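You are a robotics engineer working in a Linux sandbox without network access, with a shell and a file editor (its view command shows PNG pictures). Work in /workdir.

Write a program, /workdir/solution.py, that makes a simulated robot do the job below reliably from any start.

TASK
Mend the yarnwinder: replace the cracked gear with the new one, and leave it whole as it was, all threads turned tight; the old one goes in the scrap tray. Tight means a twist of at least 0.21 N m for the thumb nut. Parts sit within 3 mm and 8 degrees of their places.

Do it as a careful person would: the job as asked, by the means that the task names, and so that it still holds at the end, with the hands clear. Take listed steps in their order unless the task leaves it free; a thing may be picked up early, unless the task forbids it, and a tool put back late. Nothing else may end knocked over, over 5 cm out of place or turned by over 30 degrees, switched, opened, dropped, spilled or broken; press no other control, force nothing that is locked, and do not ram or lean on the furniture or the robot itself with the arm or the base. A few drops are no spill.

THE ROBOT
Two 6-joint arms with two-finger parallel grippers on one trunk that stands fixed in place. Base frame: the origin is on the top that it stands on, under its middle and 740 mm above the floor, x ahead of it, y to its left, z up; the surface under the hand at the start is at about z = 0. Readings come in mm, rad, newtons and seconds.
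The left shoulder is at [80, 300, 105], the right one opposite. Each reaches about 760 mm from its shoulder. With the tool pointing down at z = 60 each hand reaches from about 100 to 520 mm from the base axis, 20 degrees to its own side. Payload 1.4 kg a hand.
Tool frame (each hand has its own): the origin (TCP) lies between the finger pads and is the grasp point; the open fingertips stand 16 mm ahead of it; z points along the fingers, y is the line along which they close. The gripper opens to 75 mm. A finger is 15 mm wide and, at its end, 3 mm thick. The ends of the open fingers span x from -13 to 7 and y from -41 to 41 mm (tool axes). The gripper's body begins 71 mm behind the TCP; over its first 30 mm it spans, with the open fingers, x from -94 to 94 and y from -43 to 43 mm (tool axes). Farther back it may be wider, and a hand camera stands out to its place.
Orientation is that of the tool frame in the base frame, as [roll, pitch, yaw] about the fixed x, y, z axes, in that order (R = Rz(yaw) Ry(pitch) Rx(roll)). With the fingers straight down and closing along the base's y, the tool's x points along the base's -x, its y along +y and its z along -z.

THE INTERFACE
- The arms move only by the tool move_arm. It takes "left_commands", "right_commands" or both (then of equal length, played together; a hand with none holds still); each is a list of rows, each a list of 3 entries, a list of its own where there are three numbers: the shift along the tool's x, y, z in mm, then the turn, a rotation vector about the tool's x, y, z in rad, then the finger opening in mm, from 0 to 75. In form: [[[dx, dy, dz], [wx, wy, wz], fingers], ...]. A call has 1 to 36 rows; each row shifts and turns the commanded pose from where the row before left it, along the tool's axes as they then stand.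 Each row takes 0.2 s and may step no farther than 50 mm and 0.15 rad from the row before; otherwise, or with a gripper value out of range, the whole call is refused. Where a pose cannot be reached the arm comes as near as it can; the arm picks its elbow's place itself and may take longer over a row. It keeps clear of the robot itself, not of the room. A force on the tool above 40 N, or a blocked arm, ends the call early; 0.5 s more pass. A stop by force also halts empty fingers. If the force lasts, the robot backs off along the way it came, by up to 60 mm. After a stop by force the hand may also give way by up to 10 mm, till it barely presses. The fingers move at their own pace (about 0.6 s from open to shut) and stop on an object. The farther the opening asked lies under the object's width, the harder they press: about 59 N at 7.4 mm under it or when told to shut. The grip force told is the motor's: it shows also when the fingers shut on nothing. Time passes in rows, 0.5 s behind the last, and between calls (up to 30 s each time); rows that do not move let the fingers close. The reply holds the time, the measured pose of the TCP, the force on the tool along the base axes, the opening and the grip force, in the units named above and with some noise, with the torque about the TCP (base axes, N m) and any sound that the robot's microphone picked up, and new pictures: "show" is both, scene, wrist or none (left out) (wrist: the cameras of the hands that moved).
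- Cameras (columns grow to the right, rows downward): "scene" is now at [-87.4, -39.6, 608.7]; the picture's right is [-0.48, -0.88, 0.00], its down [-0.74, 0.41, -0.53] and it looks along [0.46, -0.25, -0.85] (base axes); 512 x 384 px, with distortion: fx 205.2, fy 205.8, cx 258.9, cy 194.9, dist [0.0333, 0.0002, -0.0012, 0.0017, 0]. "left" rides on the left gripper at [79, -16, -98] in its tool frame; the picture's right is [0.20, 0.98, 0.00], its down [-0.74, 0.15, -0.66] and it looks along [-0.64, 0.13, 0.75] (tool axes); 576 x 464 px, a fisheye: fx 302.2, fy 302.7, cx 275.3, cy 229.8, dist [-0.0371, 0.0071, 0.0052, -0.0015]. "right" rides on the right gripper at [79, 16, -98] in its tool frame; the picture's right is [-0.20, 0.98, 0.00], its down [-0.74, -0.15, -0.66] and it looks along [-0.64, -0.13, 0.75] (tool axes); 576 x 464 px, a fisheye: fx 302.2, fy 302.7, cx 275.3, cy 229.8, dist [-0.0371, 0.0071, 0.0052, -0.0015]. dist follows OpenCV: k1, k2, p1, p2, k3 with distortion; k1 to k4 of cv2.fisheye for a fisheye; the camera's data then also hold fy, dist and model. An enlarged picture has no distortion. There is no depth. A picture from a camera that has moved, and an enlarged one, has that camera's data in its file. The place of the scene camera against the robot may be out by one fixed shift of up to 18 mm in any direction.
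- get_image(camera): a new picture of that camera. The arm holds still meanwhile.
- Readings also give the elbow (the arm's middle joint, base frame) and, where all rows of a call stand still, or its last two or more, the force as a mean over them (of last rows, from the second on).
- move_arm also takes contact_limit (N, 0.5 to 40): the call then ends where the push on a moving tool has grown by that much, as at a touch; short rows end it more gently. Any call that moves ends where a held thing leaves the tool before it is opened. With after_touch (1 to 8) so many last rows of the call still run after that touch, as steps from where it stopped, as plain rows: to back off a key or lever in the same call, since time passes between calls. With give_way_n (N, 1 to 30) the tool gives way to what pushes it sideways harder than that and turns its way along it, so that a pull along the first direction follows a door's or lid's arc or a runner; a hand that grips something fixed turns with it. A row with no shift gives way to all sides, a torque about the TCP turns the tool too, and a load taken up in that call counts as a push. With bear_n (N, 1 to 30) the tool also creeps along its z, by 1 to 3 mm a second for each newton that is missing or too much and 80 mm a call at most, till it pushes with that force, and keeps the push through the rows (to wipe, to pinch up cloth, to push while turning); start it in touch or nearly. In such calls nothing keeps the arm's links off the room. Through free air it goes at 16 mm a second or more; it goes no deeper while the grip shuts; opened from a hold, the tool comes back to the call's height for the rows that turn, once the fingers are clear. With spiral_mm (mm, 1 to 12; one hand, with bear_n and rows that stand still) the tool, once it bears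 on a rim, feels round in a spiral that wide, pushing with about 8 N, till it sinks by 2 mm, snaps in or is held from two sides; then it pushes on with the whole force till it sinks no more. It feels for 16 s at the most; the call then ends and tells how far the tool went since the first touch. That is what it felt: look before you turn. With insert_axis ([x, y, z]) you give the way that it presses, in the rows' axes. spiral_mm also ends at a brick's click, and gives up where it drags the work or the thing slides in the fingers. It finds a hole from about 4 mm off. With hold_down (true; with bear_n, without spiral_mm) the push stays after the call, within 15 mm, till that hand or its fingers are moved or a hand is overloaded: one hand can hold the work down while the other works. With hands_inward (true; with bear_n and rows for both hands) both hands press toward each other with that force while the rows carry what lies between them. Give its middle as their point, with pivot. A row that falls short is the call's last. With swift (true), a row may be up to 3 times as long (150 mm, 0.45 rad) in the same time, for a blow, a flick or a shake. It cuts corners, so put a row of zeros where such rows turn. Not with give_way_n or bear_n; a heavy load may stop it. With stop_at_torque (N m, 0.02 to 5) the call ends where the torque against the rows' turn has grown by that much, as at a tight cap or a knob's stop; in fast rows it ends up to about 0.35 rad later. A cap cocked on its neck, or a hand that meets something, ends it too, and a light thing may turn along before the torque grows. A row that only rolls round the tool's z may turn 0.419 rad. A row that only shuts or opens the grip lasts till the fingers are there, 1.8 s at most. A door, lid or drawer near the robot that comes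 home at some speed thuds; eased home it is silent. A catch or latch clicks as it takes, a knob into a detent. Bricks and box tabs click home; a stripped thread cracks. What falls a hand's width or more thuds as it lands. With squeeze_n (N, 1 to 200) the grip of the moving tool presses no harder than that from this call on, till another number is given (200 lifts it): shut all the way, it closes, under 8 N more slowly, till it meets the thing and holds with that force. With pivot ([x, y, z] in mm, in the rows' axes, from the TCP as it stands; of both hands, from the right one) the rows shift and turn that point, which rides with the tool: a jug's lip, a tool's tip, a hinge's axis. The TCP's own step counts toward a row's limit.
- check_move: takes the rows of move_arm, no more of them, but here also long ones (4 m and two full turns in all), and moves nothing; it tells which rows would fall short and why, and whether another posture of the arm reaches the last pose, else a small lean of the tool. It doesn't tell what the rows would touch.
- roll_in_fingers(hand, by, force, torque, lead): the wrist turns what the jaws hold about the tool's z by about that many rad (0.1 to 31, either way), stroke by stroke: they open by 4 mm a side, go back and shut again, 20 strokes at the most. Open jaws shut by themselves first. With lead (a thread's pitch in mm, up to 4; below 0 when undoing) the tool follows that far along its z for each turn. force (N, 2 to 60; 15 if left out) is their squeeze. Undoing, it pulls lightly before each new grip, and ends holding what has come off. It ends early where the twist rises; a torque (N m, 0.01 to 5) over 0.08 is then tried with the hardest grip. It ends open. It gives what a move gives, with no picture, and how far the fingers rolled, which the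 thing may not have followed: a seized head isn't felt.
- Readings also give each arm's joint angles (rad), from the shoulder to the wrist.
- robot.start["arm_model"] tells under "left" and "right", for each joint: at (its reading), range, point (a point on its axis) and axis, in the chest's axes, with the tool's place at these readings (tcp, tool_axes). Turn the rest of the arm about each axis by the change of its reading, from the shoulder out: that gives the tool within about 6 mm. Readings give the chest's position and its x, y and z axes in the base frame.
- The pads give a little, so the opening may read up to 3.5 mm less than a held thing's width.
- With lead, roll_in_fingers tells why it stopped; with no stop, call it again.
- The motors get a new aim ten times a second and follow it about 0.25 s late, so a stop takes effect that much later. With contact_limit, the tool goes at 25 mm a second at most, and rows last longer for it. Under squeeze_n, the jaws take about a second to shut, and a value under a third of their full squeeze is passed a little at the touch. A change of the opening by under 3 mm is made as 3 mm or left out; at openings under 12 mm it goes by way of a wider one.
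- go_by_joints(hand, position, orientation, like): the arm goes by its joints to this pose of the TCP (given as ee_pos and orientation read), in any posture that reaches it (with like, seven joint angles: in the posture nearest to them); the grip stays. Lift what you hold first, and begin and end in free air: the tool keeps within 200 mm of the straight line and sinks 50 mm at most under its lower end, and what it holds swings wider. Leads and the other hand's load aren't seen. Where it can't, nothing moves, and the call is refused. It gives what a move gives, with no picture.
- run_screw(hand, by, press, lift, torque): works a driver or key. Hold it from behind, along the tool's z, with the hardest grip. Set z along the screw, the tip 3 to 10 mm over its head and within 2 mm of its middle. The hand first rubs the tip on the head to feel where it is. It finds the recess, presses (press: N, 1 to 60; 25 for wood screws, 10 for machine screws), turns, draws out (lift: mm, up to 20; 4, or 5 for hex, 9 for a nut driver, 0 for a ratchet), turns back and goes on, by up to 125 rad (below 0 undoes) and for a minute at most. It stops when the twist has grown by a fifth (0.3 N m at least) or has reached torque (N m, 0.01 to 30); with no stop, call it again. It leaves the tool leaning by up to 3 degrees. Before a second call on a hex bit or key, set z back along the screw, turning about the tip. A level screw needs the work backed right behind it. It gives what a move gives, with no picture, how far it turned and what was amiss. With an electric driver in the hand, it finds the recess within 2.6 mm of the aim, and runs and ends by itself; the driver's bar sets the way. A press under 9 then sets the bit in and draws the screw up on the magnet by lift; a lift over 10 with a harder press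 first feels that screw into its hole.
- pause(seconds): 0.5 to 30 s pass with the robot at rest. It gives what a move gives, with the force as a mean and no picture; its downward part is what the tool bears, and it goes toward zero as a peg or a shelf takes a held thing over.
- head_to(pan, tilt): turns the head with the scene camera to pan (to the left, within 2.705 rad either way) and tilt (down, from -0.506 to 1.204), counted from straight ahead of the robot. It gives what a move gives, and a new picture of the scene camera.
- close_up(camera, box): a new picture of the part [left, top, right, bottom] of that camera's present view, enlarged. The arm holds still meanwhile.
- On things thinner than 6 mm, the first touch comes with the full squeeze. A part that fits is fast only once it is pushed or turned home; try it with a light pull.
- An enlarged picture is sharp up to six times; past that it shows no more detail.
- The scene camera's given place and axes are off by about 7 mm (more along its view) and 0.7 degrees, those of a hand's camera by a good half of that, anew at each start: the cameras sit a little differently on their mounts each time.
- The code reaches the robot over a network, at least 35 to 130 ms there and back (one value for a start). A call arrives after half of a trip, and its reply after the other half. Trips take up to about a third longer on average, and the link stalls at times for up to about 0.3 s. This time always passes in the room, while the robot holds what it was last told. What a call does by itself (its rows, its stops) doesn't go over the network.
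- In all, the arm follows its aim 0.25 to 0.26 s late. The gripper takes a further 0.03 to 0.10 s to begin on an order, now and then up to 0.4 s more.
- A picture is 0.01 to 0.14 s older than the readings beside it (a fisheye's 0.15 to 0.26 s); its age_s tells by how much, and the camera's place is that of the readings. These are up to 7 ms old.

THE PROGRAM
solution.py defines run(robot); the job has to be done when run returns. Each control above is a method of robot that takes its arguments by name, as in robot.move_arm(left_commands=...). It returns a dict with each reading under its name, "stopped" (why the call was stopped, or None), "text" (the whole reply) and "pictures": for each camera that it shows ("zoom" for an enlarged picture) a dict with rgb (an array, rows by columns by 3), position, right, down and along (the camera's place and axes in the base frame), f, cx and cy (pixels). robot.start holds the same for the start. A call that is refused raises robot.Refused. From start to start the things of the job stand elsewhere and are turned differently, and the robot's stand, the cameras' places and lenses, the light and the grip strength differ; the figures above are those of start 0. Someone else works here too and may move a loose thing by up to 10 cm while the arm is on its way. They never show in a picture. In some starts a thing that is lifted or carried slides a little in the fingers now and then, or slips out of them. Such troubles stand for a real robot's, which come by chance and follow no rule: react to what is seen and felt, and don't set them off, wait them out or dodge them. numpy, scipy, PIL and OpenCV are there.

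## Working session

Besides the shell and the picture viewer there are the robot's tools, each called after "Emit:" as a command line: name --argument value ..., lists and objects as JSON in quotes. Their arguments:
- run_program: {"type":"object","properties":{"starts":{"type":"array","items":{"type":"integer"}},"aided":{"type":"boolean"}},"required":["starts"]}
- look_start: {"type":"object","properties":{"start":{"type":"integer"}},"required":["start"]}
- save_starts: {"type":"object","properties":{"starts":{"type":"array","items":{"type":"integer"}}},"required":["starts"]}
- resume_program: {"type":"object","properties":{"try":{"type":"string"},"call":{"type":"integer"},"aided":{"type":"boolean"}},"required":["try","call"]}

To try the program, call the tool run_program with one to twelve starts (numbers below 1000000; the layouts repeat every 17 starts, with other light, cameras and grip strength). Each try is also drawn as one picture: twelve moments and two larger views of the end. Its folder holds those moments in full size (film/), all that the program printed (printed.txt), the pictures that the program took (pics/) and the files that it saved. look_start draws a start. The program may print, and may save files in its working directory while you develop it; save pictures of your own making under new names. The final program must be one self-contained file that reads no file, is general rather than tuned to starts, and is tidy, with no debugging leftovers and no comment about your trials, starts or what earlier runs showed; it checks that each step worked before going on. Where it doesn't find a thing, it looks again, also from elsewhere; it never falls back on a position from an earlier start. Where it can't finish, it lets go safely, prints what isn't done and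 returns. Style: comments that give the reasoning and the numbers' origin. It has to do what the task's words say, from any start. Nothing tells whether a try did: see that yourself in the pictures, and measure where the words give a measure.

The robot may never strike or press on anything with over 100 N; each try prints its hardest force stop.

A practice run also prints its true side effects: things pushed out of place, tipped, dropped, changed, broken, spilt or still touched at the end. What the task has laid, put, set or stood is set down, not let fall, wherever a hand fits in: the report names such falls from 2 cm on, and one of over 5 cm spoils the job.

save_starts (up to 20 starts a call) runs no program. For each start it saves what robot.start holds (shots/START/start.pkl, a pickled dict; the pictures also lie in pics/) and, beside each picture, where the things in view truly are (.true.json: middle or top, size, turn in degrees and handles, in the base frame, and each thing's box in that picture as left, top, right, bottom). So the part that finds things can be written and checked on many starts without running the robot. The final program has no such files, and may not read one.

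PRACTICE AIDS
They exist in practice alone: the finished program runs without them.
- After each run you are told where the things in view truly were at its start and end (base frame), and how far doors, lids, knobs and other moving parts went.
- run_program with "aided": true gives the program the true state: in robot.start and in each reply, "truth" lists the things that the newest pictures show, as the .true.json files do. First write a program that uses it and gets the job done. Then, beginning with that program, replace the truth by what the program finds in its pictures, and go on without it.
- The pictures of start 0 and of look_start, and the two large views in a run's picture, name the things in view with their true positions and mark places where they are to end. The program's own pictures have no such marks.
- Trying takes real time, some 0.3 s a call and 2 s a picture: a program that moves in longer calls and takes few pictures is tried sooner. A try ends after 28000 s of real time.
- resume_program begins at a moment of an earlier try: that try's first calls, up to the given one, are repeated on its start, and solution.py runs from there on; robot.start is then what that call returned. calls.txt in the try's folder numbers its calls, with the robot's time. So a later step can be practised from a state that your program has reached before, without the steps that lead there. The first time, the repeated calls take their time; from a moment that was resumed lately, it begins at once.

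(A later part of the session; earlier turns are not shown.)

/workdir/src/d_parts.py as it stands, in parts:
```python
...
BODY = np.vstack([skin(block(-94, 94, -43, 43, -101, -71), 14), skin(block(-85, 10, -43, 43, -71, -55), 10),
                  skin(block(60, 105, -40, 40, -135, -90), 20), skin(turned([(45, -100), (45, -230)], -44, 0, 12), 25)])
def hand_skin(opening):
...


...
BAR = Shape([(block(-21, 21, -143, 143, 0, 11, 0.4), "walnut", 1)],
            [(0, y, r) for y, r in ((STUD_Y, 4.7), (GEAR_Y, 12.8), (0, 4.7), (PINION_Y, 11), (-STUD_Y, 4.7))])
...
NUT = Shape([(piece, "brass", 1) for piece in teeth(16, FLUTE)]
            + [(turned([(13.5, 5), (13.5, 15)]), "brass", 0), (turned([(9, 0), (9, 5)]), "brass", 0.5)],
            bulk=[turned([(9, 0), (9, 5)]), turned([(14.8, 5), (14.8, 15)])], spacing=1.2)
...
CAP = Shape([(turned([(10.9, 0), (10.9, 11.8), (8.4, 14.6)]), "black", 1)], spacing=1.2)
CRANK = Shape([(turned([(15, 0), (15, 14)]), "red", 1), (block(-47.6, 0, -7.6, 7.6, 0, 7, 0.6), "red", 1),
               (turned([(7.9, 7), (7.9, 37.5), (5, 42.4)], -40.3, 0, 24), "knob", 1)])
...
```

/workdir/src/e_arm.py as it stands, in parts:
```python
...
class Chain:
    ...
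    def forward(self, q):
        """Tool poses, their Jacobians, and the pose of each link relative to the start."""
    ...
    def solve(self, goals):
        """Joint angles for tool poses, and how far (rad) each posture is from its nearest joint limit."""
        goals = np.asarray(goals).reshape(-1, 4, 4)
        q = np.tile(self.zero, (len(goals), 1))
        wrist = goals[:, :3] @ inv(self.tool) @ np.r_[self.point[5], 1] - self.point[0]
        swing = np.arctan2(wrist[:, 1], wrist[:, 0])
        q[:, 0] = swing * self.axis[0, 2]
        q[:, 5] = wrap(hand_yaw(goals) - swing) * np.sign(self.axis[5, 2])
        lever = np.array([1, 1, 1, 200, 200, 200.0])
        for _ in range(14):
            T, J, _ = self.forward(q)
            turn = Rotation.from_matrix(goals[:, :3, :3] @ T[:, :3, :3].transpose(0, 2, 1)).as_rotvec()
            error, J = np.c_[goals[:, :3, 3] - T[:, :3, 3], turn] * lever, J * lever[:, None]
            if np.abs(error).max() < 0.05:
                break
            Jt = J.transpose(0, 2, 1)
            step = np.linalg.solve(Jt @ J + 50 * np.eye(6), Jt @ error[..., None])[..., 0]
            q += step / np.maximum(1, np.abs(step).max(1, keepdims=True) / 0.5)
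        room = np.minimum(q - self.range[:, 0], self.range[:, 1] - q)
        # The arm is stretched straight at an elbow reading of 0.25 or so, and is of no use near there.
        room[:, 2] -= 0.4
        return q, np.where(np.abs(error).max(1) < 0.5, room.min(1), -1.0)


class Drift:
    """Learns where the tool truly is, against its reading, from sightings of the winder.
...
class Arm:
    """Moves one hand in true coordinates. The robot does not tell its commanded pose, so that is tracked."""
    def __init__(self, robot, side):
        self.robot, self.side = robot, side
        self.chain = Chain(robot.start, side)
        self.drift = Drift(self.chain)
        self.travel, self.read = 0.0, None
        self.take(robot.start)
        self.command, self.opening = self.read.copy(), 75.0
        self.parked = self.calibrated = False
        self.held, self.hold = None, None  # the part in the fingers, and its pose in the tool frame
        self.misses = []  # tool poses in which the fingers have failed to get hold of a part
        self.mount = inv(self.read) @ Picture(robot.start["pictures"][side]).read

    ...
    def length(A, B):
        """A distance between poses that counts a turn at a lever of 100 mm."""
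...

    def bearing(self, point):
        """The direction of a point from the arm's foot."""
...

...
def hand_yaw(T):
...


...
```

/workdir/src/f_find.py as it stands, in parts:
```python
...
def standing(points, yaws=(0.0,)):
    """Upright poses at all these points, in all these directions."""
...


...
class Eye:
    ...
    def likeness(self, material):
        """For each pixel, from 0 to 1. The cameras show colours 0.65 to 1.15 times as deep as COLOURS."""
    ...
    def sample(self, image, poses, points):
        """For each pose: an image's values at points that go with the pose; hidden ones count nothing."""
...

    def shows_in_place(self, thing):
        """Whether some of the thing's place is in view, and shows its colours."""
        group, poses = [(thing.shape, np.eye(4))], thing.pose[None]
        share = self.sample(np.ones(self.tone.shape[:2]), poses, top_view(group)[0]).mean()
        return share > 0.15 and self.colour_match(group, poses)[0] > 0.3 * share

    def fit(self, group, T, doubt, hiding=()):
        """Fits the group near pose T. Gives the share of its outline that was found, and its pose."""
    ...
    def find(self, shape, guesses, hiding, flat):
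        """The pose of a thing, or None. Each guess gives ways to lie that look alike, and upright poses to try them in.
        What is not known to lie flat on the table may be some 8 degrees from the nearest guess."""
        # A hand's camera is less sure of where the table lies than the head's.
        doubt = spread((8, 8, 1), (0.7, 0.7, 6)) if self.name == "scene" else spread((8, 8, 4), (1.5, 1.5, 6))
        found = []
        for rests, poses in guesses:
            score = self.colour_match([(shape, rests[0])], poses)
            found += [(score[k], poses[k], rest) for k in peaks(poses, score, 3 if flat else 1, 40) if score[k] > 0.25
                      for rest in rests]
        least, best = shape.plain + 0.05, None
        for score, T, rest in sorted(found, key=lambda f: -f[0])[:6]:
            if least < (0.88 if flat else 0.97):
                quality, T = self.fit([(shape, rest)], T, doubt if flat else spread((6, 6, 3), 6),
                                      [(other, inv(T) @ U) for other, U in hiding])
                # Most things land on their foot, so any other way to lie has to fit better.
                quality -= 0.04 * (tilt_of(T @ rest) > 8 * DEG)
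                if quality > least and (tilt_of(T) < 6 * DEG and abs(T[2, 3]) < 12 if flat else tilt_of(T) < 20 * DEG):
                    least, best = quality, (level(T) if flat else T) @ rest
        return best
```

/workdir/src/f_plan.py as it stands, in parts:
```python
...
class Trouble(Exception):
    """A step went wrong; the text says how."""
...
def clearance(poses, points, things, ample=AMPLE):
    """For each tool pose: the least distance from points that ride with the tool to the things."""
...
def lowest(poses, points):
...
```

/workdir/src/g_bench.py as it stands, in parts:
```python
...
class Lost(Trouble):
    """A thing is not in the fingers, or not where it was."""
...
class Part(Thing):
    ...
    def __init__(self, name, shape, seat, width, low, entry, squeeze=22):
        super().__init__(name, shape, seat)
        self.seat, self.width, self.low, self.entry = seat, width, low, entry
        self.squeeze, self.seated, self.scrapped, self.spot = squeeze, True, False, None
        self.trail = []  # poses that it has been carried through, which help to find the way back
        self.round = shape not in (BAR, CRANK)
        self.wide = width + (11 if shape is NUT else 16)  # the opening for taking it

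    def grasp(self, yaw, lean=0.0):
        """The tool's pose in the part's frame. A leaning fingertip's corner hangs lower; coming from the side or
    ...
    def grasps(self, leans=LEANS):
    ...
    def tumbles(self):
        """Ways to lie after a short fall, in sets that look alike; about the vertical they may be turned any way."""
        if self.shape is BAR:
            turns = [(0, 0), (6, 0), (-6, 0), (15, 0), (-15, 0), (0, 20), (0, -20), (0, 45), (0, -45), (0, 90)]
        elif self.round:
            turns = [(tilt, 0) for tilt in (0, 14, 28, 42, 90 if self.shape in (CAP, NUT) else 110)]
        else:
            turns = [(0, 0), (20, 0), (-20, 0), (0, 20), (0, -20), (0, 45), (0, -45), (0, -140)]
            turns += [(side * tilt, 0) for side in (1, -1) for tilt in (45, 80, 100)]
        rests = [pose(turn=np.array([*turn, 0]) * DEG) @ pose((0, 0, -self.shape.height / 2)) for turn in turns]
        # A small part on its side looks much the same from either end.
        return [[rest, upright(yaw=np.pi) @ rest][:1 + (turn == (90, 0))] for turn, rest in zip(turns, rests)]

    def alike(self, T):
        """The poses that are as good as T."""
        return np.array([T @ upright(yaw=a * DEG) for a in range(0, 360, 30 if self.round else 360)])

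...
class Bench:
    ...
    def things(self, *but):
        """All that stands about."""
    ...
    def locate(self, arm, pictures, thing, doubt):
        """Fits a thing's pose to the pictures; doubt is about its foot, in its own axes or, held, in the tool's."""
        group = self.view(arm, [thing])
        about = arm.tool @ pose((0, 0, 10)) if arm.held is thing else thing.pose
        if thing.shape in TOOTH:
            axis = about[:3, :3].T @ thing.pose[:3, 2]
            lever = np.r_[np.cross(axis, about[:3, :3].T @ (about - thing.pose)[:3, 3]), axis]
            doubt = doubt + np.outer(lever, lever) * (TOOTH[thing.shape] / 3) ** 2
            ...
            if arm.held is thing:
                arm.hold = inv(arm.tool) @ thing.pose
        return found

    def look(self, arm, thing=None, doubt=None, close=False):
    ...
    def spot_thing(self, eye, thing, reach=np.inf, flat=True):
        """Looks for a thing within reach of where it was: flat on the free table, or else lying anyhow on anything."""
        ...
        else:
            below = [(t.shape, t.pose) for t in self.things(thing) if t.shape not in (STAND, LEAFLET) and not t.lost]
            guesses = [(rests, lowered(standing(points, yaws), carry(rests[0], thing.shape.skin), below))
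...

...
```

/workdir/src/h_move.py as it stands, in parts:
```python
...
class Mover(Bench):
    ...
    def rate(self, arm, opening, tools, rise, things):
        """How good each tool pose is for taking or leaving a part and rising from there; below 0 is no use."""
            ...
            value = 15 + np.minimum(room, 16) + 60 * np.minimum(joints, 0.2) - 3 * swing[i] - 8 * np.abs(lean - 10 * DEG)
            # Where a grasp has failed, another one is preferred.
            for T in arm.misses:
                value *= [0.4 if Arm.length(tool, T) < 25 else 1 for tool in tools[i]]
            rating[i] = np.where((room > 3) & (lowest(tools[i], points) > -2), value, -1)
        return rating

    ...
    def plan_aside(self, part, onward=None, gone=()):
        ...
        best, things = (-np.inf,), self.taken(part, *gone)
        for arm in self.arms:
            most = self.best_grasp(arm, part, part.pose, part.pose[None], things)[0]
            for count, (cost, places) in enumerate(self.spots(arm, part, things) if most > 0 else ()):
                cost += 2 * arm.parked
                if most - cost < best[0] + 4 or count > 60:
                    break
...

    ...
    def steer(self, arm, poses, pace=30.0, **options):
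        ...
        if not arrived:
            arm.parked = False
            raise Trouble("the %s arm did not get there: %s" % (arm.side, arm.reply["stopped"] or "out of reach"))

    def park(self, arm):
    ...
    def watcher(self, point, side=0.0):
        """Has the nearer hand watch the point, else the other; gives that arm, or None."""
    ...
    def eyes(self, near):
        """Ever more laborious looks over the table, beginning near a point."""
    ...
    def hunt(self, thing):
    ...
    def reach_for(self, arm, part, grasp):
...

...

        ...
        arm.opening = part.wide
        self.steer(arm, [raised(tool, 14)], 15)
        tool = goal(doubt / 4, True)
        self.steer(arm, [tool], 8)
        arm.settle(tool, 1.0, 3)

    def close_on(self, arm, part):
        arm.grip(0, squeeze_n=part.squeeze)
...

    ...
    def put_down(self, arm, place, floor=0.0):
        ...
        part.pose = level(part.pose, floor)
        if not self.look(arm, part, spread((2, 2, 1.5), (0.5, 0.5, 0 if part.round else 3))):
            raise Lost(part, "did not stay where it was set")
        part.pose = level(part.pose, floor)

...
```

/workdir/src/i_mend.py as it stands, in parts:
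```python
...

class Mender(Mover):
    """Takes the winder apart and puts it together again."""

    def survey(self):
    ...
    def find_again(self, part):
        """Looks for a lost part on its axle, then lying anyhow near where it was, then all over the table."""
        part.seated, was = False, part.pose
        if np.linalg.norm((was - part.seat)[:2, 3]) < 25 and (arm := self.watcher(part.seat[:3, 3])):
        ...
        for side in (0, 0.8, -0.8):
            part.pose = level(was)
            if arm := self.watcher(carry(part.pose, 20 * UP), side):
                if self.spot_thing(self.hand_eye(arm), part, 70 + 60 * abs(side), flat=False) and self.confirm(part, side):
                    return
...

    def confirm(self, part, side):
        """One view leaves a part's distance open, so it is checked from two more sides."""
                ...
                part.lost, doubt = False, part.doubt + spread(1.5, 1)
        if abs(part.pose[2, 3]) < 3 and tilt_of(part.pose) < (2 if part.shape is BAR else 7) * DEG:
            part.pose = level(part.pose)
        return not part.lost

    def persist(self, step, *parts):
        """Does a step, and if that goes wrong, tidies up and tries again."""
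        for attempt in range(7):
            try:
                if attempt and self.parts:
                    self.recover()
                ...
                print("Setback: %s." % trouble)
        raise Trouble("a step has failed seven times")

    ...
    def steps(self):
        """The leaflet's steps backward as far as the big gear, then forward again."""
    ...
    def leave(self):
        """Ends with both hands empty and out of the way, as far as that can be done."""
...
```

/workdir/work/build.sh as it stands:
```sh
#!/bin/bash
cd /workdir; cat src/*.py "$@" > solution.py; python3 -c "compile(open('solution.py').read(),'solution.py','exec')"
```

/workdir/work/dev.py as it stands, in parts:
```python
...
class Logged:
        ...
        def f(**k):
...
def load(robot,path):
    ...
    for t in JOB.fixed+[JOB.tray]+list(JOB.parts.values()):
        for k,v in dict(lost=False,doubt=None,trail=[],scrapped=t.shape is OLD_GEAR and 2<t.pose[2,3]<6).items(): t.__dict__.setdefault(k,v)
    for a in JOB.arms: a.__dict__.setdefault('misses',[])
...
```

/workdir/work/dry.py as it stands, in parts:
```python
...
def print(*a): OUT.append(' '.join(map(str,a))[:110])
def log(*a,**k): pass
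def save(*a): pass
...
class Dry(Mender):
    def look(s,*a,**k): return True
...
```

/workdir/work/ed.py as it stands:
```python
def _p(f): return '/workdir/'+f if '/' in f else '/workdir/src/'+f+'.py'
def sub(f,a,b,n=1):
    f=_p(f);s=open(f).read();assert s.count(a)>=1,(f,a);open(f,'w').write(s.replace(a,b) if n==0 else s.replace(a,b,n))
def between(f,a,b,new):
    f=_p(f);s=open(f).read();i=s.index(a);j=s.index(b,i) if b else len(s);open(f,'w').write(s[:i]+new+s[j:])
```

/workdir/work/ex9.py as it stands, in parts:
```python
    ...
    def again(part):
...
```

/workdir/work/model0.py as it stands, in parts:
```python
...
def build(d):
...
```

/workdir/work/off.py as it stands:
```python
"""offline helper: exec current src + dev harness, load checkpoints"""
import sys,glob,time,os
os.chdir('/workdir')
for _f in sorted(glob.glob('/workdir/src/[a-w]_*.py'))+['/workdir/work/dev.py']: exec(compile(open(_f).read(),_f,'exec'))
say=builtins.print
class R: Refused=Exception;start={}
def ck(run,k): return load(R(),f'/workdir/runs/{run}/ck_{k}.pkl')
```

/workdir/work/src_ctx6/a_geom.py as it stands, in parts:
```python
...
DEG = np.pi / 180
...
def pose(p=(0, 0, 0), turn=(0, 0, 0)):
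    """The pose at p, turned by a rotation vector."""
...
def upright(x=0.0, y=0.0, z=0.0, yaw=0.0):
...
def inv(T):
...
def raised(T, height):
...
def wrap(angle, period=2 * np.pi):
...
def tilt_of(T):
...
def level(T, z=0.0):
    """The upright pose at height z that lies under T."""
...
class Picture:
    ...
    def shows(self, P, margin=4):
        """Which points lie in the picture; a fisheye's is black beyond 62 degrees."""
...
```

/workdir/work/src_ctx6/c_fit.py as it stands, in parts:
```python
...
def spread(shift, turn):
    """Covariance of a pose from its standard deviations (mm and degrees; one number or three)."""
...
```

View /workdir/work/a.png

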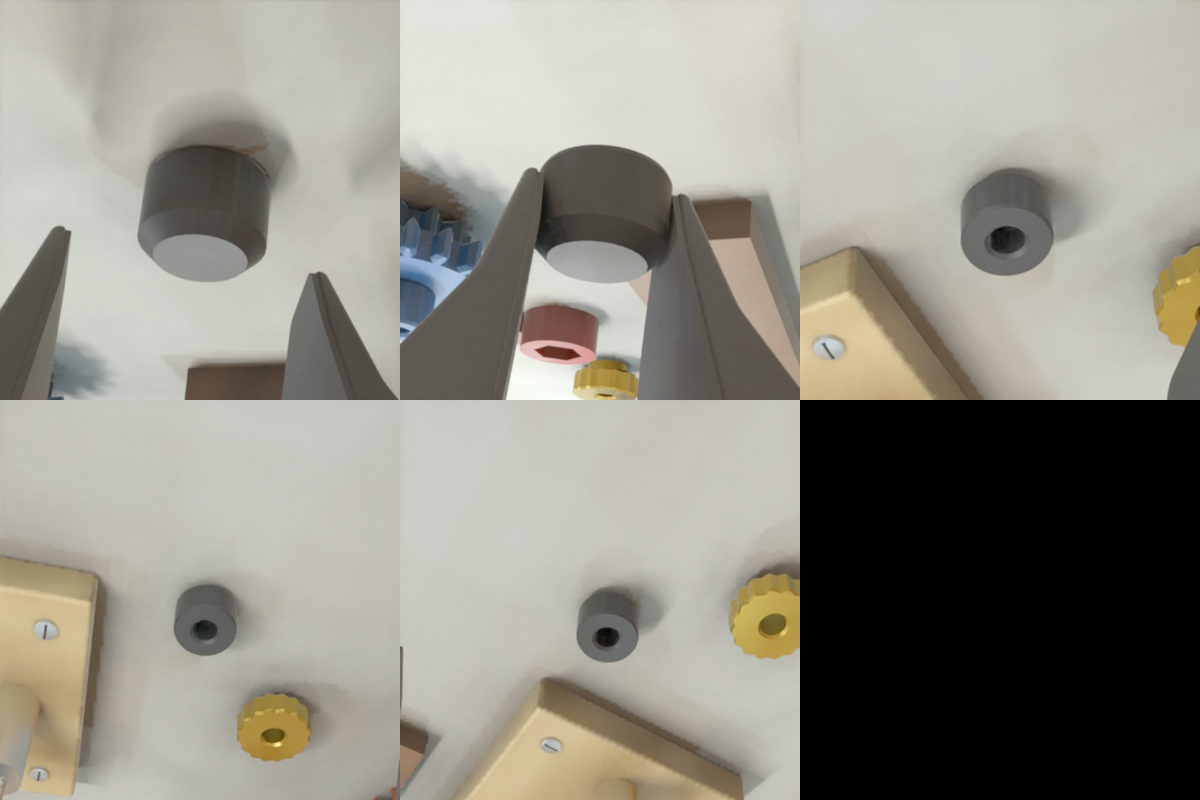

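```bash
cd /workdir; cp -r src work/src_ctx7a; python3 - <<'E'
import sys;sys.path.insert(0,'work')
from ed import *
sub('e_arm',"""            T, J, _ = self.forward(q)
            turn =""","""            T, J, links = self.forward(q)
            turn =""")
sub('e_arm',"""        room[:, 2] -= 0.4
""","""        room[:, 2] -= 0.4
        # The robot keeps its wrist about 120 mm from the other arm's foot.
        wrist = links[4][:, :2] @ np.r_[self.point[4], 1]
        room = np.c_[room, (np.linalg.norm(wrist - self.point[0, :2] * (1, -1), axis=1) - 120) / 200]
""")
sub('e_arm',"""        self.misses = []  # tool poses in which the fingers have failed to get hold of a part
""","""        self.misses = []  # tool poses that the present step has not reached, or has got no hold in
""")
sub('h_move',"""            # Where a grasp has failed, another one is preferred.
            for T in arm.misses:
                value *= [0.4 if Arm.length(tool, T) < 25 else 1 for tool in tools[i]]
""","""            for T in arm.misses:
                value *= [0.4 if Arm.length(tool, T) < 45 else 1 for tool in tools[i]]
""")
sub('h_move',"""            arm.parked = False
            raise Trouble("the %s arm did not""","""            arm.parked = False
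            arm.misses.append(poses[-1])
            raise Trouble("the %s arm did not""")
sub('i_mend',"""        for attempt in range(7):
            try:
                if attempt and""","""        for arm in self.arms:
            arm.misses.clear()
        for attempt in range(ATTEMPTS):
            try:
                if attempt and""")
sub('i_mend','''raise Trouble("a step has failed seven times")''','''raise Trouble("a step has failed %d times" % ATTEMPTS)''')
sub('i_mend',"""

class Mender(Mover):""","""# A part that has fallen on its head takes five goes to be found and stood up again.
ATTEMPTS = 12


class Mender(Mover):""")
# ways to lie
sub('g_bench',"""            turns = [(tilt, 0) for tilt in (0, 14, 28, 42, 90 if self.shape in (CAP, NUT) else 110)]
""","""            turns = [(tilt, 0) for tilt in ((0, 20, 45, 90) if self.small else (0, 14, 28, 42, 70, 100, 120, 140, 160))]
""")
sub('g_bench',"""        # A small part on its side looks much the same from either end.
        return [[rest, upright(yaw=np.pi) @ rest][:1 + (turn == (90, 0))] for turn, rest in zip(turns, rests)]
""","""        return [[rest, self.upended(rest)][:1 + self.small] for rest in rests]

    def upended(self, T):
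        return T @ pose((0, 0, self.shape.height), (np.pi, 0, 0))
""")
sub('g_bench',"""        self.round = shape not in (BAR, CRANK)
""","""        self.round = shape not in (BAR, CRANK)
        self.small = shape in (CAP, NUT)  # from afar, these look much the same from either end
        self.fallen = False  # whether it has not been seen close up since it was lost
""")
sub('g_bench','''        """Fits a thing's pose to the pictures; doubt is about its foot, in its own axes or, held, in the tool's."""''',
'''        """Fits a thing's pose to the pictures; doubt is about its foot, in its own axes or, held, in the tool's.
        Gives the share of its outline that was found, or 0 if that is too little."""''')
sub('g_bench',"""                arm.hold = inv(arm.tool) @ thing.pose
        return found
""","""                arm.hold = inv(arm.tool) @ thing.pose
        return fit.quality * found
""")
sub('g_bench',"""            below = [(t.shape""","""            points = eye.tinged(thing.shape, points)
            below = [(t.shape""")
sub('f_find',"""    def shows_in_place(self, thing):""",'''    def tinged(self, shape, points):
        """The 250 places on the table over which most of the shape's main colour shows."""
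        cloud = np.array(list(np.ndindex(3, 3, 3))) * 10 + (-10, -10, 5)
        return points[np.argsort(-self.sample(self.likeness(shape.material[0]), standing(points), cloud).sum(1))[:250]]

    def shows_in_place(self, thing):''')
sub('f_find',"key=lambda f: -f[0])[:6]:","key=lambda f: -f[0])[:6 if flat else 9]:")
sub('h_move',"""        self.steer(arm, [raised(tool, 14)], 15)
""","""        self.steer(arm, [raised(tool, 14)], 15)
        if part.small and part.fallen:
            self.tell_ends(arm, part)
""")
sub('h_move',"""    def close_on(self, arm, part):""",'''    def tell_ends(self, arm, part):
        """Makes sure, from right beside it, which way up a small part lies."""
        pictures, fits = self.pictures(arm, part), []
        for part.pose in (part.pose, part.upended(part.pose)):
            fits.append((self.locate(arm, pictures, part, spread((1.5, 1.5, 3), 2)), part.pose))
        turned, part.fallen = int(fits[1][0] > fits[0][0]), False
        part.pose = fits[turned][1]
        if turned:
            part.pose = part.at_rest(part.pose)
            raise Trouble("the %s lies the other way up" % part.name)

    def close_on(self, arm, part):''')
sub('g_bench',"""    def alike(self, T):""",'''    def at_rest(self, T):
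        """T, set level if it is as good as standing on the table."""
        return level(T) if T[2, 3] < 4 and tilt_of(T) < (2 if self.shape is BAR else 7) * DEG else T

    def alike(self, T):''')
sub('i_mend',"""        if abs(part.pose[2, 3]) < 3 and tilt_of(part.pose) < (2 if part.shape is BAR else 7) * DEG:
            part.pose = level(part.pose)
""","""        part.pose = part.at_rest(part.pose)
""")
sub('i_mend',"part.seated, was = False, part.pose","part.seated, part.fallen, was = False, True, part.pose")
sub('i_mend',"""            part.pose = level(was)
            if arm := self.watcher(""","""            part.pose = level(was)
            if arm := self.watcher(""")
sub('i_mend',"""        part.pose = level(was)
        self.hunt(part)
""","""        for eye in self.eyes(was[:3, 3]):
            part.pose = level(was)
            if self.spot_thing(eye, part):
                part.lost = False
                return
            if self.spot_thing(eye, part, flat=False) and self.confirm(part, 0):
                return
        part.pose = level(was)
        raise Trouble("the %s is nowhere to be seen" % part.name)
""")
sub('h_move',"""        if not self.look(arm, part, spread((2, 2, 1.5), (0.5, 0.5, 0 if part.round else 3))):
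""","""        if tilt_of(place) > 15 * DEG:
            raise Lost(part, "could not be stood up in one go")
        if not self.look(arm, part, spread((2, 2, 1.5), (0.5, 0.5, 0 if part.round else 3))):
""")
sub('work/dev.py',"dict(lost=False,doubt=None,","dict(small=t.shape in(CAP,NUT),fallen=False,lost=False,doubt=None,")
E
grep -n "def level" -A6 src/a_geom.py; grep -n "def tilt_of" -A4 src/a_geom.py;  grep -n "def yaw_of" -A4 src/a_geom.py; cat work/dry.py | head -60
```

```text
90:def level(T, z=0.0):
91-    """The upright pose at height z that lies under T."""
92-    return upright(*T[:2, 3], z, yaw_of(T))
93-
94-
95-class Picture:
96-    """A picture with its lens, and the camera's pose as the robot reads it."""
86:def tilt_of(T):
87-    return np.arccos(np.clip(T[2, 2], -1, 1))
88-
89-
90-def level(T, z=0.0):
82:def yaw_of(T):
83-    return np.arctan2(T[1, 0] - T[0, 1], T[0, 0] + T[1, 1])
84-
85-
86-def tilt_of(T):
"""dry.py STARTS : planning only, with a perfect fake robot"""
exec(open('/workdir/work/off.py').read())
import json
def print(*a): OUT.append(' '.join(map(str,a))[:110])
def log(*a,**k): pass
def save(*a): pass
def fsend(self,commands,rest=2,**o):
    for T in commands:
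        if np.ndim(T): self.command=T.copy()
        elif T is not None: self.opening=T
    CLOCK[0]+=0.2*(len(commands)+rest)+0.6
    q,room=self.chain.solve(self.command)
    if room[0]<-0.02: OUT.append('LIMIT %s %.2f %s'%(self.side,room[0],traceback.extract_stack()[-4].name))
    self.travel+=self.length(self.command,self.read);self.read=self.command.copy();self.q=q[0];self.reply=dict(stopped=None,text='')
    self.width=self.opening if self.opening else WID[0];self.force=np.zeros(3)
    return 'stop_at_torque' not in o
Arm.send=fsend;WID=[0];Part.fills=lambda s,o:True
class Dry(Mender):
    def look(s,*a,**k): return True
    def look_at_held(s,arm,close=True): arm.held.pose=arm.tool@arm.hold;return True
    def head_eye(s): pass
    def review(s,e): return False
    def check_table(s,a): pass
    def check_hold(s,a): pass
    def nut_height(s,arm,nut,h): return h
    def tighten(s,arm,t): return True
    def lower(s,arm,part,rests): arm.shift([0,0,part.seat[2,3]+rests-(arm.tool@arm.hold)[2,3]]);return True
    def travel(s,arm,goal,parking=False):
        if arm.held: CARRY.append((arm.held.name,arm.side[0]))
        t=time.time();Mender.travel(s,arm,goal,parking);TT.append(time.time()-t)
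def setup(n,seed):
    r=R();r.start=pickle.load(open(f'shots/{n}/start.pkl','rb'));t=json.load(open(glob.glob(f'shots/{n}/pics/*scene.true.json')[0]));t=t if isinstance(t,list) else t['things']
    tr={x['name']:x for f in glob.glob(f'shots/{n}/pics/*.true.json') for x in (lambda t:t if isinstance(t,list) else t['things'])(json.load(open(f)))}
    global ROBOT,JOB
    ROBOT=Logged(r);job=JOB=Dry(ROBOT);rng=np.random.default_rng(seed*100+n);off=np.r_[rng.normal(0,10,2),0]
    W=upright(*(np.array(tr['bridge bar']['centre'])+off)[:2]);job.lay_out(W)
    L=tr['leaflet'];yaw=(L['yaw']+90)*DEG;job.fixed.append(Thing('leaflet',LEAFLET,upright(*(np.array(L['centre'])+off)[:2],0,yaw)@pose((-96,0,0))@LEAN))
    job.tray=Thing('scrap tray',TRAY,W@upright(40,-370));old=job.parts['cracked gear']
    new=Part('new gear',NEW_GEAR,old.seat,old.width,old.low,old.entry);new.seated=False;new.pose=upright(*(np.array(NEW[n])+off[:2]));job.parts[new.name]=new
    for a in job.arms:
        q=a.chain.solve(hand_pose(W[:3,3]+70*UP,a.bearing(W[:3,3]),0.2))[0][0];T,J,_=a.chain.forward(q[None])
        a.drift.add(q,0,J[0]@rng.normal(0,1.8*DEG,6)*[.5,.5,.5,1,1,1]+np.r_[off,0,0,0],spread(0.3,0.1))
    return job
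NEW=[(169,28),(86,111),(224,122),(360,94),(317,194),(411,258),(214,111),(165,120),(325,143),(193,217),(91,-135),(238,146),(282,-3),(126,46),(234,170),(377,291),(350,274)]
if __name__=='__main__':
  seed=int(sys.argv[1])
  for n in map(int,sys.argv[2:]):
    OUT=[];CLOCK=[0];CARRY=[];TT=[];t0=time.time();job=setup(n,seed);spots=[]
    try:
        for a in job.arms[::-1]: job.park(a)
        bar=job.parts['bridge bar'];bar.spot=job.plan_aside(bar,gone=job.seated(CONE,CAP,CRANK,NUT))[2][0]
        for k,(text,step,part) in enumerate(job.steps()):
            job.persist(step,part)
            if k<7: spots.append('%s%s(%d,%d%s)'%(part.name.split()[-1][:4],CARRY[-1][1].upper(),*carry(inv(job.base.pose),part.pose[:3,3])[:2],'' if part.round else ',%d'%(yaw_of(part.pose)/DEG)))
    except Trouble as e: OUT.append('FAILED '+str(e))
    say(n,' '.join(spots),'carries',len(CARRY),'sim %.0f cpu %.0f route %.0f'%(CLOCK[0],time.time()-t0,sum(TT)),OUT,flush=True)
```

```bash
cd /workdir; cat > work/res.sh <<'E'
#!/bin/bash
# res.sh RUN CK STEPNO COUNT : builds a solution that resumes at a checkpoint (CK t### = begins with recover); STEPNO as in '===== N'
cat > /workdir/work/ex9.py <<P
KEEP=2
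@guarded
def run(robot):
    job=load(robot,'/workdir/runs/$1/ck_$2.pkl');first=['$2'[0]=='t']
    for k,(text,step,part) in list(enumerate(job.steps(),1))[$3-1:$3-1+$4]:
        def again(part):
            if first[0]: first[0]=False;raise Trouble('resumed')
            step(part)
        log('=====',k,text);job.persist(again,part);save(job,'%02d'%k)
    print('DONE');job.leave()
P
/workdir/work/build.sh work/dev.py work/ex9.py
E
chmod +x work/res.sh; work/res.sh 026_start34 t284 8 1; OMP_NUM_THREADS=1 python3 work/dry.py 0 7 1 5 | cut -c1-400
```

```text
7 coneR(-127,6) capR(-91,174) cranR(3,198,22) nutR(-139,222) nutR(-80,-388) barR(51,-209,-67) gearR(-103,102) carries 18 sim 900 cpu 33 route 20 []
1 coneR(-49,-226) capR(-1,205) cranR(-61,217,0) nutR(-97,277) nutR(-85,-370) barR(-109,25,0) gearR(-193,1) carries 18 sim 791 cpu 19 route 8 []
5 coneR(-3,-222) capR(-183,53) cranR(-183,-66,0) nutL(-3,209) nutR(-75,-174) barL(-111,17,0) gearR(-195,125) carries 18 sim 855 cpu 20 route 11 []
```

Emit:
resume_program --try "026_start34" --call 284 --aided true

```text
start 34: the program ran to its end; ended at 631 s after 59 calls; force stops 0; side effects: cw worn was dropped, not set down; picture: runs/028_start34/film.png
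truly, at the start (base frame, mm): new gear middle [169.0, 28.0, 32.0], turned -160.0 degrees; double gear middle [270.0, -130.0, 38.0], turned -90.0 degrees; bridge bar middle [270.0, -130.0, 62.0], turned -90.0 degrees; crank middle [253.0, -78.0, 91.0], turned -90.0 degrees; yarn cone middle [270.0, -175.0, 112.0], turned -90.0 degrees; thumb nut middle [270.0, -5.0, 74.0], turned -90.0 degrees; thumb nut middle [270.0, -255.0, 74.0], turned -90.0 degrees; axle cap middle [270.0, -78.0, 93.0], turned -90.0 degrees; cracked gear middle [270.0, -78.0, 52.0], turned -90.0 degrees; scrap top [310.0, -500.0, 4.0], turned -90.0 degrees; scrap tray middle [310.0, -500.0, 14.0], turned -90.0 degrees; leaflet middle [471.0, -117.0, 133.0], turned -99.0 degrees
truly, at the end (base frame, mm): new gear middle [169.0, 28.0, 32.0], turned -160.0 degrees; double gear middle [180.0, -433.0, 18.0], turned -150.0 degrees; cone pinion middle [270.0, -176.0, 52.0], turned -90.0 degrees; bridge bar middle [166.0, 132.0, 6.0], turned 180.0 degrees; crank middle [117.0, -55.0, 22.0], turned -67.0 degrees; yarn cone middle [145.0, -136.0, 43.0], turned -1.0 degrees; thumb nut middle [227.0, 73.0, 8.0], turned -46.0 degrees; thumb nut middle [195.0, -504.0, 8.0], turned -136.0 degrees; axle cap middle [263.0, -371.0, 8.0], turned -150.0 degrees; cracked gear middle [131.0, -245.0, 22.0], turned 40.0 degrees; scrap top [310.0, -500.0, 4.0], turned -90.0 degrees; scrap tray middle [310.0, -500.0, 14.0], turned -90.0 degrees; leaflet middle [471.0, -117.0, 133.0], turned -99.0 degrees
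#285 Setback: resumed.
#312 Setback: the cracked gear had to be drawn into the open.
#334 Setback: no hand can reach the cracked gear where it lies.
#335 Setback: no hand can reach the cracked gear where it lies.
#336 Setback: no hand can reach the cracked gear where it lies.
#337 Setback: no hand can reach the cracked gear where it lies.
#338 Setback: no hand can reach the cracked gear where it lies.
#339 Setback: no hand can reach the cracked gear where it lies.
#340 Setback: no hand can reach the cracked gear where it lies.
#341 Setback: no hand can reach the cracked gear where it lies.
#342 Setback: no hand can reach the cracked gear where it lies.
#343 Setback: no hand can reach the cracked gear where it lies.
#343 FAILED Trouble('a step has failed 12 times')
```

```bash
cd /workdir; head -75 runs/028_start34/log.txt | cut -c1-200
```

```text
===== 8 scrap the cracked gear
PRINT Setback: resumed.
   TROUBLE    #285 t0 r [ 240.1 -210.7  152.7] yaw 14 lean 10 r-c [0. 0. 0. 0. 0. 0.] F [2. 0. 0.] Mz 0.05 w 6.6
   LOST cracked gear at [ 243. -210.  109.]
== checkpoint t285 call 285 t 0
   travel     #287 t534 r [ 184.7 -230.2  158.9] yaw 26 lean 10 r-c [ 0.4 -0.3  0.2 -0.1 -0.1 -0.3] F [ 0. -1.  0.] Mz -0.02 w 75.0
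      fit1 BASE q0.81 len306 [-1.   0.5  0.4  0.1  0.2  0.4]
      fit2 OLD_GEAR q0.81 len223 [-4.5  6.6 -1.3 -1.4 13.2  3.8]
      fit3 OLD_GEAR q0.38 len106 [  4.8  -5.2   1.3 -15.    4.4  -2. ]
      fit4 OLD_GEAR q0.19 len58 [-9.2  5.7  0.9  3.4 -4.8 -3.3]
      fit5 OLD_GEAR q0.23 len61 [-3.3  1.4 -1.   6.7 18.  -1.7]
      fit6 OLD_GEAR q0.22 len59 [-3.2  5.8 -5.4  4.5  3.9 -3.1]
      fit7 OLD_GEAR q0.12 len52 [ 7.9 -1.8  1.1 -0.8  0.6 -2. ]
      fit8 OLD_GEAR q0.12 len51 [ 8.  -5.   1.8 -6.3 -5.8  6.1]
      fit9 OLD_GEAR q0.11 len36 [-8.4 -4.8 -0.7  1.1 23.  -0.3]
      fit10 OLD_GEAR q0.11 len42 [  9.9  -4.6  -1.1 -11.1  -3.1  -3.9]
      #297 spot cracked gear by right: True [ 221.8 -240.7   52.2] est-true [-0.7  0.4  0.7] yaw -126.6/117 tilt 137.3/137
   travel     #298 t544 r [ 200.6 -463.9  154. ] yaw -49 lean 9 r-c [ 0.1  1.4 -0.4  0.3  0.1  0.4] F [-2.  2. -3.] Mz 0.03 w 75.0
   travel     #299 t550 l [ 189.5 -141.5  176.2] yaw -79 lean 20 r-c [ 0.1  0.2  0.7 -0.1 -0.1  0.1] F [-1.  6. -3.] Mz 0.04 w 75.0
      fit11 BASE q0.71 len276 [ 2.5 -4.9  5.5 -0.1  0.1  0.4]
      fit12 OLD_GEAR q0.74 len206 [-0.2 -1.1  0.8  0.   0.6  0.3]
      #301 cracked gear at [ 222.2 -240.1   51. ] est-true [-0.3  0.6 -0.6] yaw -124.7/117 tilt 137.5/137
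   travel     #302 t557 l [201.9 464.7 157.3] yaw 49 lean 9 r-c [ 0.6 -1.   0.8 -0.1  0.3 -0.2] F [-1. -2. -2.] Mz -0.05 w 75.0
   travel     #303 t560 r [ 191.7 -218.3  140.5] yaw -32 lean 10 r-c [ 0.4 -0.2 -0.5  0.2  0.1  0.1] F [-1. -1. -3.] Mz 0.06 w 75.0
      fit13 BASE q0.90 len310 [ 0.7 -0.   0.6 -0.1 -0.3  0.1]
      fit14 OLD_GEAR q0.82 len230 [-0.1  1.2 -0.5  0.  -0.4 -0.4]
      #305 cracked gear at [ 221.6 -240.3   52.1] est-true [-0.9  0.7  0.6] yaw -126.0/117 tilt 137.4/137
   FOUND cracked gear [ 221.6 -240.3   52.1] est-true [-0.9  0.7  0.6] yaw -126.0/117 tilt 137.4/137
   travel     #306 t563 r [ 215.2 -241.6  106.1] yaw -41 lean 10 r-c [-0.1 -0.2 -0.1  0.   0.1 -0.4] F [0. 1. 2.] Mz -0.06 w 75.0
      fit15 BASE q0.90 len149 [-0.4 -0.4 -0.1  0.1  0.1 -0.3]
      fit16 OLD_GEAR q0.82 len115 [ 0.5 -0.8 -0.1 -0.4 -0.   0.1]
      #307 cracked gear at [ 222.2 -240.7   51.6] est-true [-0.4  0.2  0.2] yaw -125.7/117 tilt 137.0/137
   touch      #310 t574 r [ 217.  -242.2   59.4] yaw -40 lean 10 r-c [ 0.9  0.1  0.7 -0.1 -0.   0.2] F [-1. -0.  2.] Mz 0.02 w 0.0
   bear       #311 t578 r [ 176.3 -242.8   47.5] yaw -39 lean 10 r-c [0. 0. 0. 0. 0. 0.] F [ 1. -0.  2.] Mz 0.08 w 0.0
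PRINT Setback: the cracked gear had to be drawn into the open.
   TROUBLE    #312 t581 r [ 177.  -242.    86.7] yaw -39 lean 10 r-c [ 0.3  0.3 -0.3  0.  -0.1  0. ] F [-0. -1. -2.] Mz 0.06 w 0.0
   LOST cracked gear at [ 182. -241.   52.]
== checkpoint t312 call 312 t 580.9
   travel     #315 t590 r [ 198.1 -468.   157.8] yaw -51 lean 10 r-c [-0.9 -0.3  1.  -0.2  0.1 -0.4] F [-1.  2. -2.] Mz -0.05 w 12.0
   travel     #316 t596 l [ 190.7 -139.   148.3] yaw -97 lean 20 r-c [ 1.5  0.6 -0.5 -0.  -0.1  0.3] F [-2.  7. -3.] Mz 0.08 w 75.0
      fit17 BASE q0.92 len214 [-1.2  1.   0.1  0.  -0.1 -0.1]
      fit18 OLD_GEAR q0.30 len82 [-1.1  4.9  2.  -8.3  5.5 -2.4]
      fit19 OLD_GEAR q0.28 len74 [-9.1 -2.8  3.1 -0.  -0.2 12.2]
      fit20 OLD_GEAR q0.18 len49 [14.3 -3.  -1.3 -6.5 -6.9  7.7]
      fit21 OLD_GEAR q0.12 len31 [-2.2 -2.6  1.2 -2.8 -0.9 -8.6]
      fit22 OLD_GEAR q0.16 len53 [ 0.3 -0.4  4.5  9.9  3.1  9.7]
      fit23 OLD_GEAR q0.16 len54 [-1.6  5.3  0.2  2.8  7.5  4.4]
      fit24 OLD_GEAR q0.12 len32 [ -0.8  -0.7  -1.3 -15.    1.3  -8.7]
   travel     #325 t604 l [ 176.3 -137.2  144.7] yaw -92 lean 19 r-c [-0.1  1.3 -2.   0.4  0.2 -0.3] F [ 3. -9.  3.] Mz -0.03 w 75.0
      fit25 BASE q0.90 len223 [ 0.8 -0.3  0.7 -0.2 -0.1  0. ]
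      fit26 OLD_GEAR q0.12 len40 [  7.  -13.1   2.4  12.6  -0.7  -3.4]
      fit27 OLD_GEAR q0.11 len35 [-1.9  3.5  0.6  6.2  9.1  2.6]
      fit28 OLD_GEAR q0.77 len195 [ 12.7   2.3  -7.8 -18.7   8.7 -11.9]
      fit29 OLD_GEAR q0.76 len189 [-4.   7.7 -1.8  0.9 -6.4  9.5]
      fit30 OLD_GEAR q0.20 len70 [-6.  -1.2 -1.4  6.1  8.8 15.7]
      #331 spot cracked gear by left: True [ 130.8 -259.5   37.8] est-true [ 0.4 -0.6 -0.3] yaw -165.0/130 tilt 120.2/120
   travel     #332 t613 l [ 167.  -134.4  140.7] yaw -111 lean 29 r-c [ 0.3  0.3 -0.9  0.3 -0.1  0.3] F [ 2. -7.  3.] Mz 0.07 w 75.0
      fit31 BASE q0.89 len161 [ 2.8 -1.6  0.9 -0.4 -0.1  0.6]
      fit32 OLD_GEAR q0.83 len254 [ 0.7 -0.4 -0.8  0.2  0.1  0.4]
      #334 cracked gear at [ 130.1 -260.4   37.9] est-true [-0.2 -1.6 -0.2] yaw -164.5/130 tilt 120.3/120
   FOUND cracked gear [ 130.1 -260.4   37.9] est-true [-0.2 -1.6 -0.2] yaw -164.5/130 tilt 120.3/120
PRINT Setback: no hand can reach the cracked gear where it lies.
   TROUBLE    #334 t613 l [ 164.3 -132.9  139.7] yaw -111 lean 29 r-c [ 0.3  0.3 -0.9  0.3 -0.1  0.3] F [ 2. -7.  3.] Mz 0.07 w 75.0
== checkpoint t334 call 334 t 612.7
PRINT Setback: no hand can reach the cracked gear where it lies.
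   TROUBLE    #335 t615 l [ 164.4 -132.8  139.8] yaw -111 lean 29 r-c [ 0.4  0.4 -0.8  0.3 -0.1  0.3] F [ 2. -6.  2.] Mz 0.04 w 75.0
== checkpoint t335 call 335 t 615.2
PRINT Setback: no hand can reach the cracked gear where it lies.
   TROUBLE    #336 t617 l [ 164.4 -132.8  139.8] yaw -111 lean 29 r-c [ 0.4  0.4 -0.8  0.3 -0.1  0.3] F [ 1. -6.  2.] Mz 0.02 w 75.0
== checkpoint t336 call 336 t 617.1
PRINT Setback: no hand can reach the cracked gear where it lies.
   TROUBLE    #337 t619 l [ 164.5 -132.7  139.9] yaw -111 lean 29 r-c [ 0.5  0.5 -0.7  0.4 -0.2  0.3] F [ 1. -5.  2.] Mz 0.06 w 75.0
== checkpoint t337 call 337 t 619.1
PRINT Setback: no hand can reach the cracked gear where it lies.
   TROUBLE    #338 t621 l [ 164.4 -132.7  140. ] yaw -111 lean 29 r-c [ 0.5  0.5 -0.6  0.4 -0.2  0.3] F [ 1. -5.  1.] Mz 0.08 w 75.0
```

```bash
cd /workdir; cat > work/t18.py <<'E'
exec(open('/workdir/work/off.py').read())
job=ck('028_start34','t334');part=job.parts['cracked gear'];T2=part.pose.copy()
job0=ck('028_start34','t312');T1=job0.parts['cracked gear'].pose.copy();T1[0,3]+=40
for T in (T1,T2):
    say(T.round(2))
    for up in (0,10,20,27):
        part.low=28+up
        g=part.grasps(np.arange(-180,180,10)*DEG);tools=T@g
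        k=tools[:,2,2]<-np.cos(65*DEG);g,tools=g[k],tools[k]
        for arm in job.arms:
            r=job.rate(arm,part.wide,tools,30,job.things(part))
            pts=hand_skin(part.wide);room=clearance(tools,pts,job.things(part));lo=lowest(tools,pts);lb=lowest(tools,BODY)
            j=arm.chain.solve(tools)[1];sw=np.abs(wrap(hand_yaw(tools)-arm.bearing(T[:3,3])))/DEG
            good=(room>3)&(lo>-2)&(lb>8)
            say(up,arm.side,len(g),'clear',good.sum(),'joints',(good&(j>0.04)).sum(),'swing',(good&(j>0.04)&(sw<115)).sum(),'rated',(r>0).sum(),[(int(np.arccos(-g[i,2,2])/DEG),int(np.arccos(-tools[i,2,2])/DEG),int(r[i])) for i in np.argsort(-r)[:5] if r[i]>0])
E
python3 work/t18.py
```

```text
[[  -0.04   -0.76   -0.65  222.23]
 [  -0.97   -0.12    0.2  -240.71]
 [  -0.22    0.64   -0.73   51.6 ]
 [   0.      0.      0.      1.  ]]
0 right 63 clear 5 joints 0 swing 0 rated 0 []
0 left 63 clear 5 joints 0 swing 0 rated 0 []
10 right 89 clear 8 joints 1 swing 0 rated 0 []
10 left 89 clear 8 joints 0 swing 0 rated 0 []
20 right 113 clear 9 joints 1 swing 0 rated 0 []
20 left 113 clear 9 joints 0 swing 0 rated 0 []
27 right 134 clear 5 joints 1 swing 0 rated 0 []
27 left 134 clear 5 joints 0 swing 0 rated 0 []
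[[  -0.99    0.07   -0.11  130.14]
 [  -0.06    0.51    0.86 -260.44]
 [   0.12    0.86   -0.51   37.92]
 [   0.      0.      0.      1.  ]]
0 right 93 clear 0 joints 0 swing 0 rated 0 []
0 left 93 clear 0 joints 0 swing 0 rated 0 []
10 right 120 clear 0 joints 0 swing 0 rated 0 []
10 left 120 clear 0 joints 0 swing 0 rated 0 []
20 right 145 clear 0 joints 0 swing 0 rated 0 []
20 left 145 clear 0 joints 0 swing 0 rated 0 []
27 right 162 clear 0 joints 0 swing 0 rated 0 []
27 left 162 clear 0 joints 0 swing 0 rated 0 []
```

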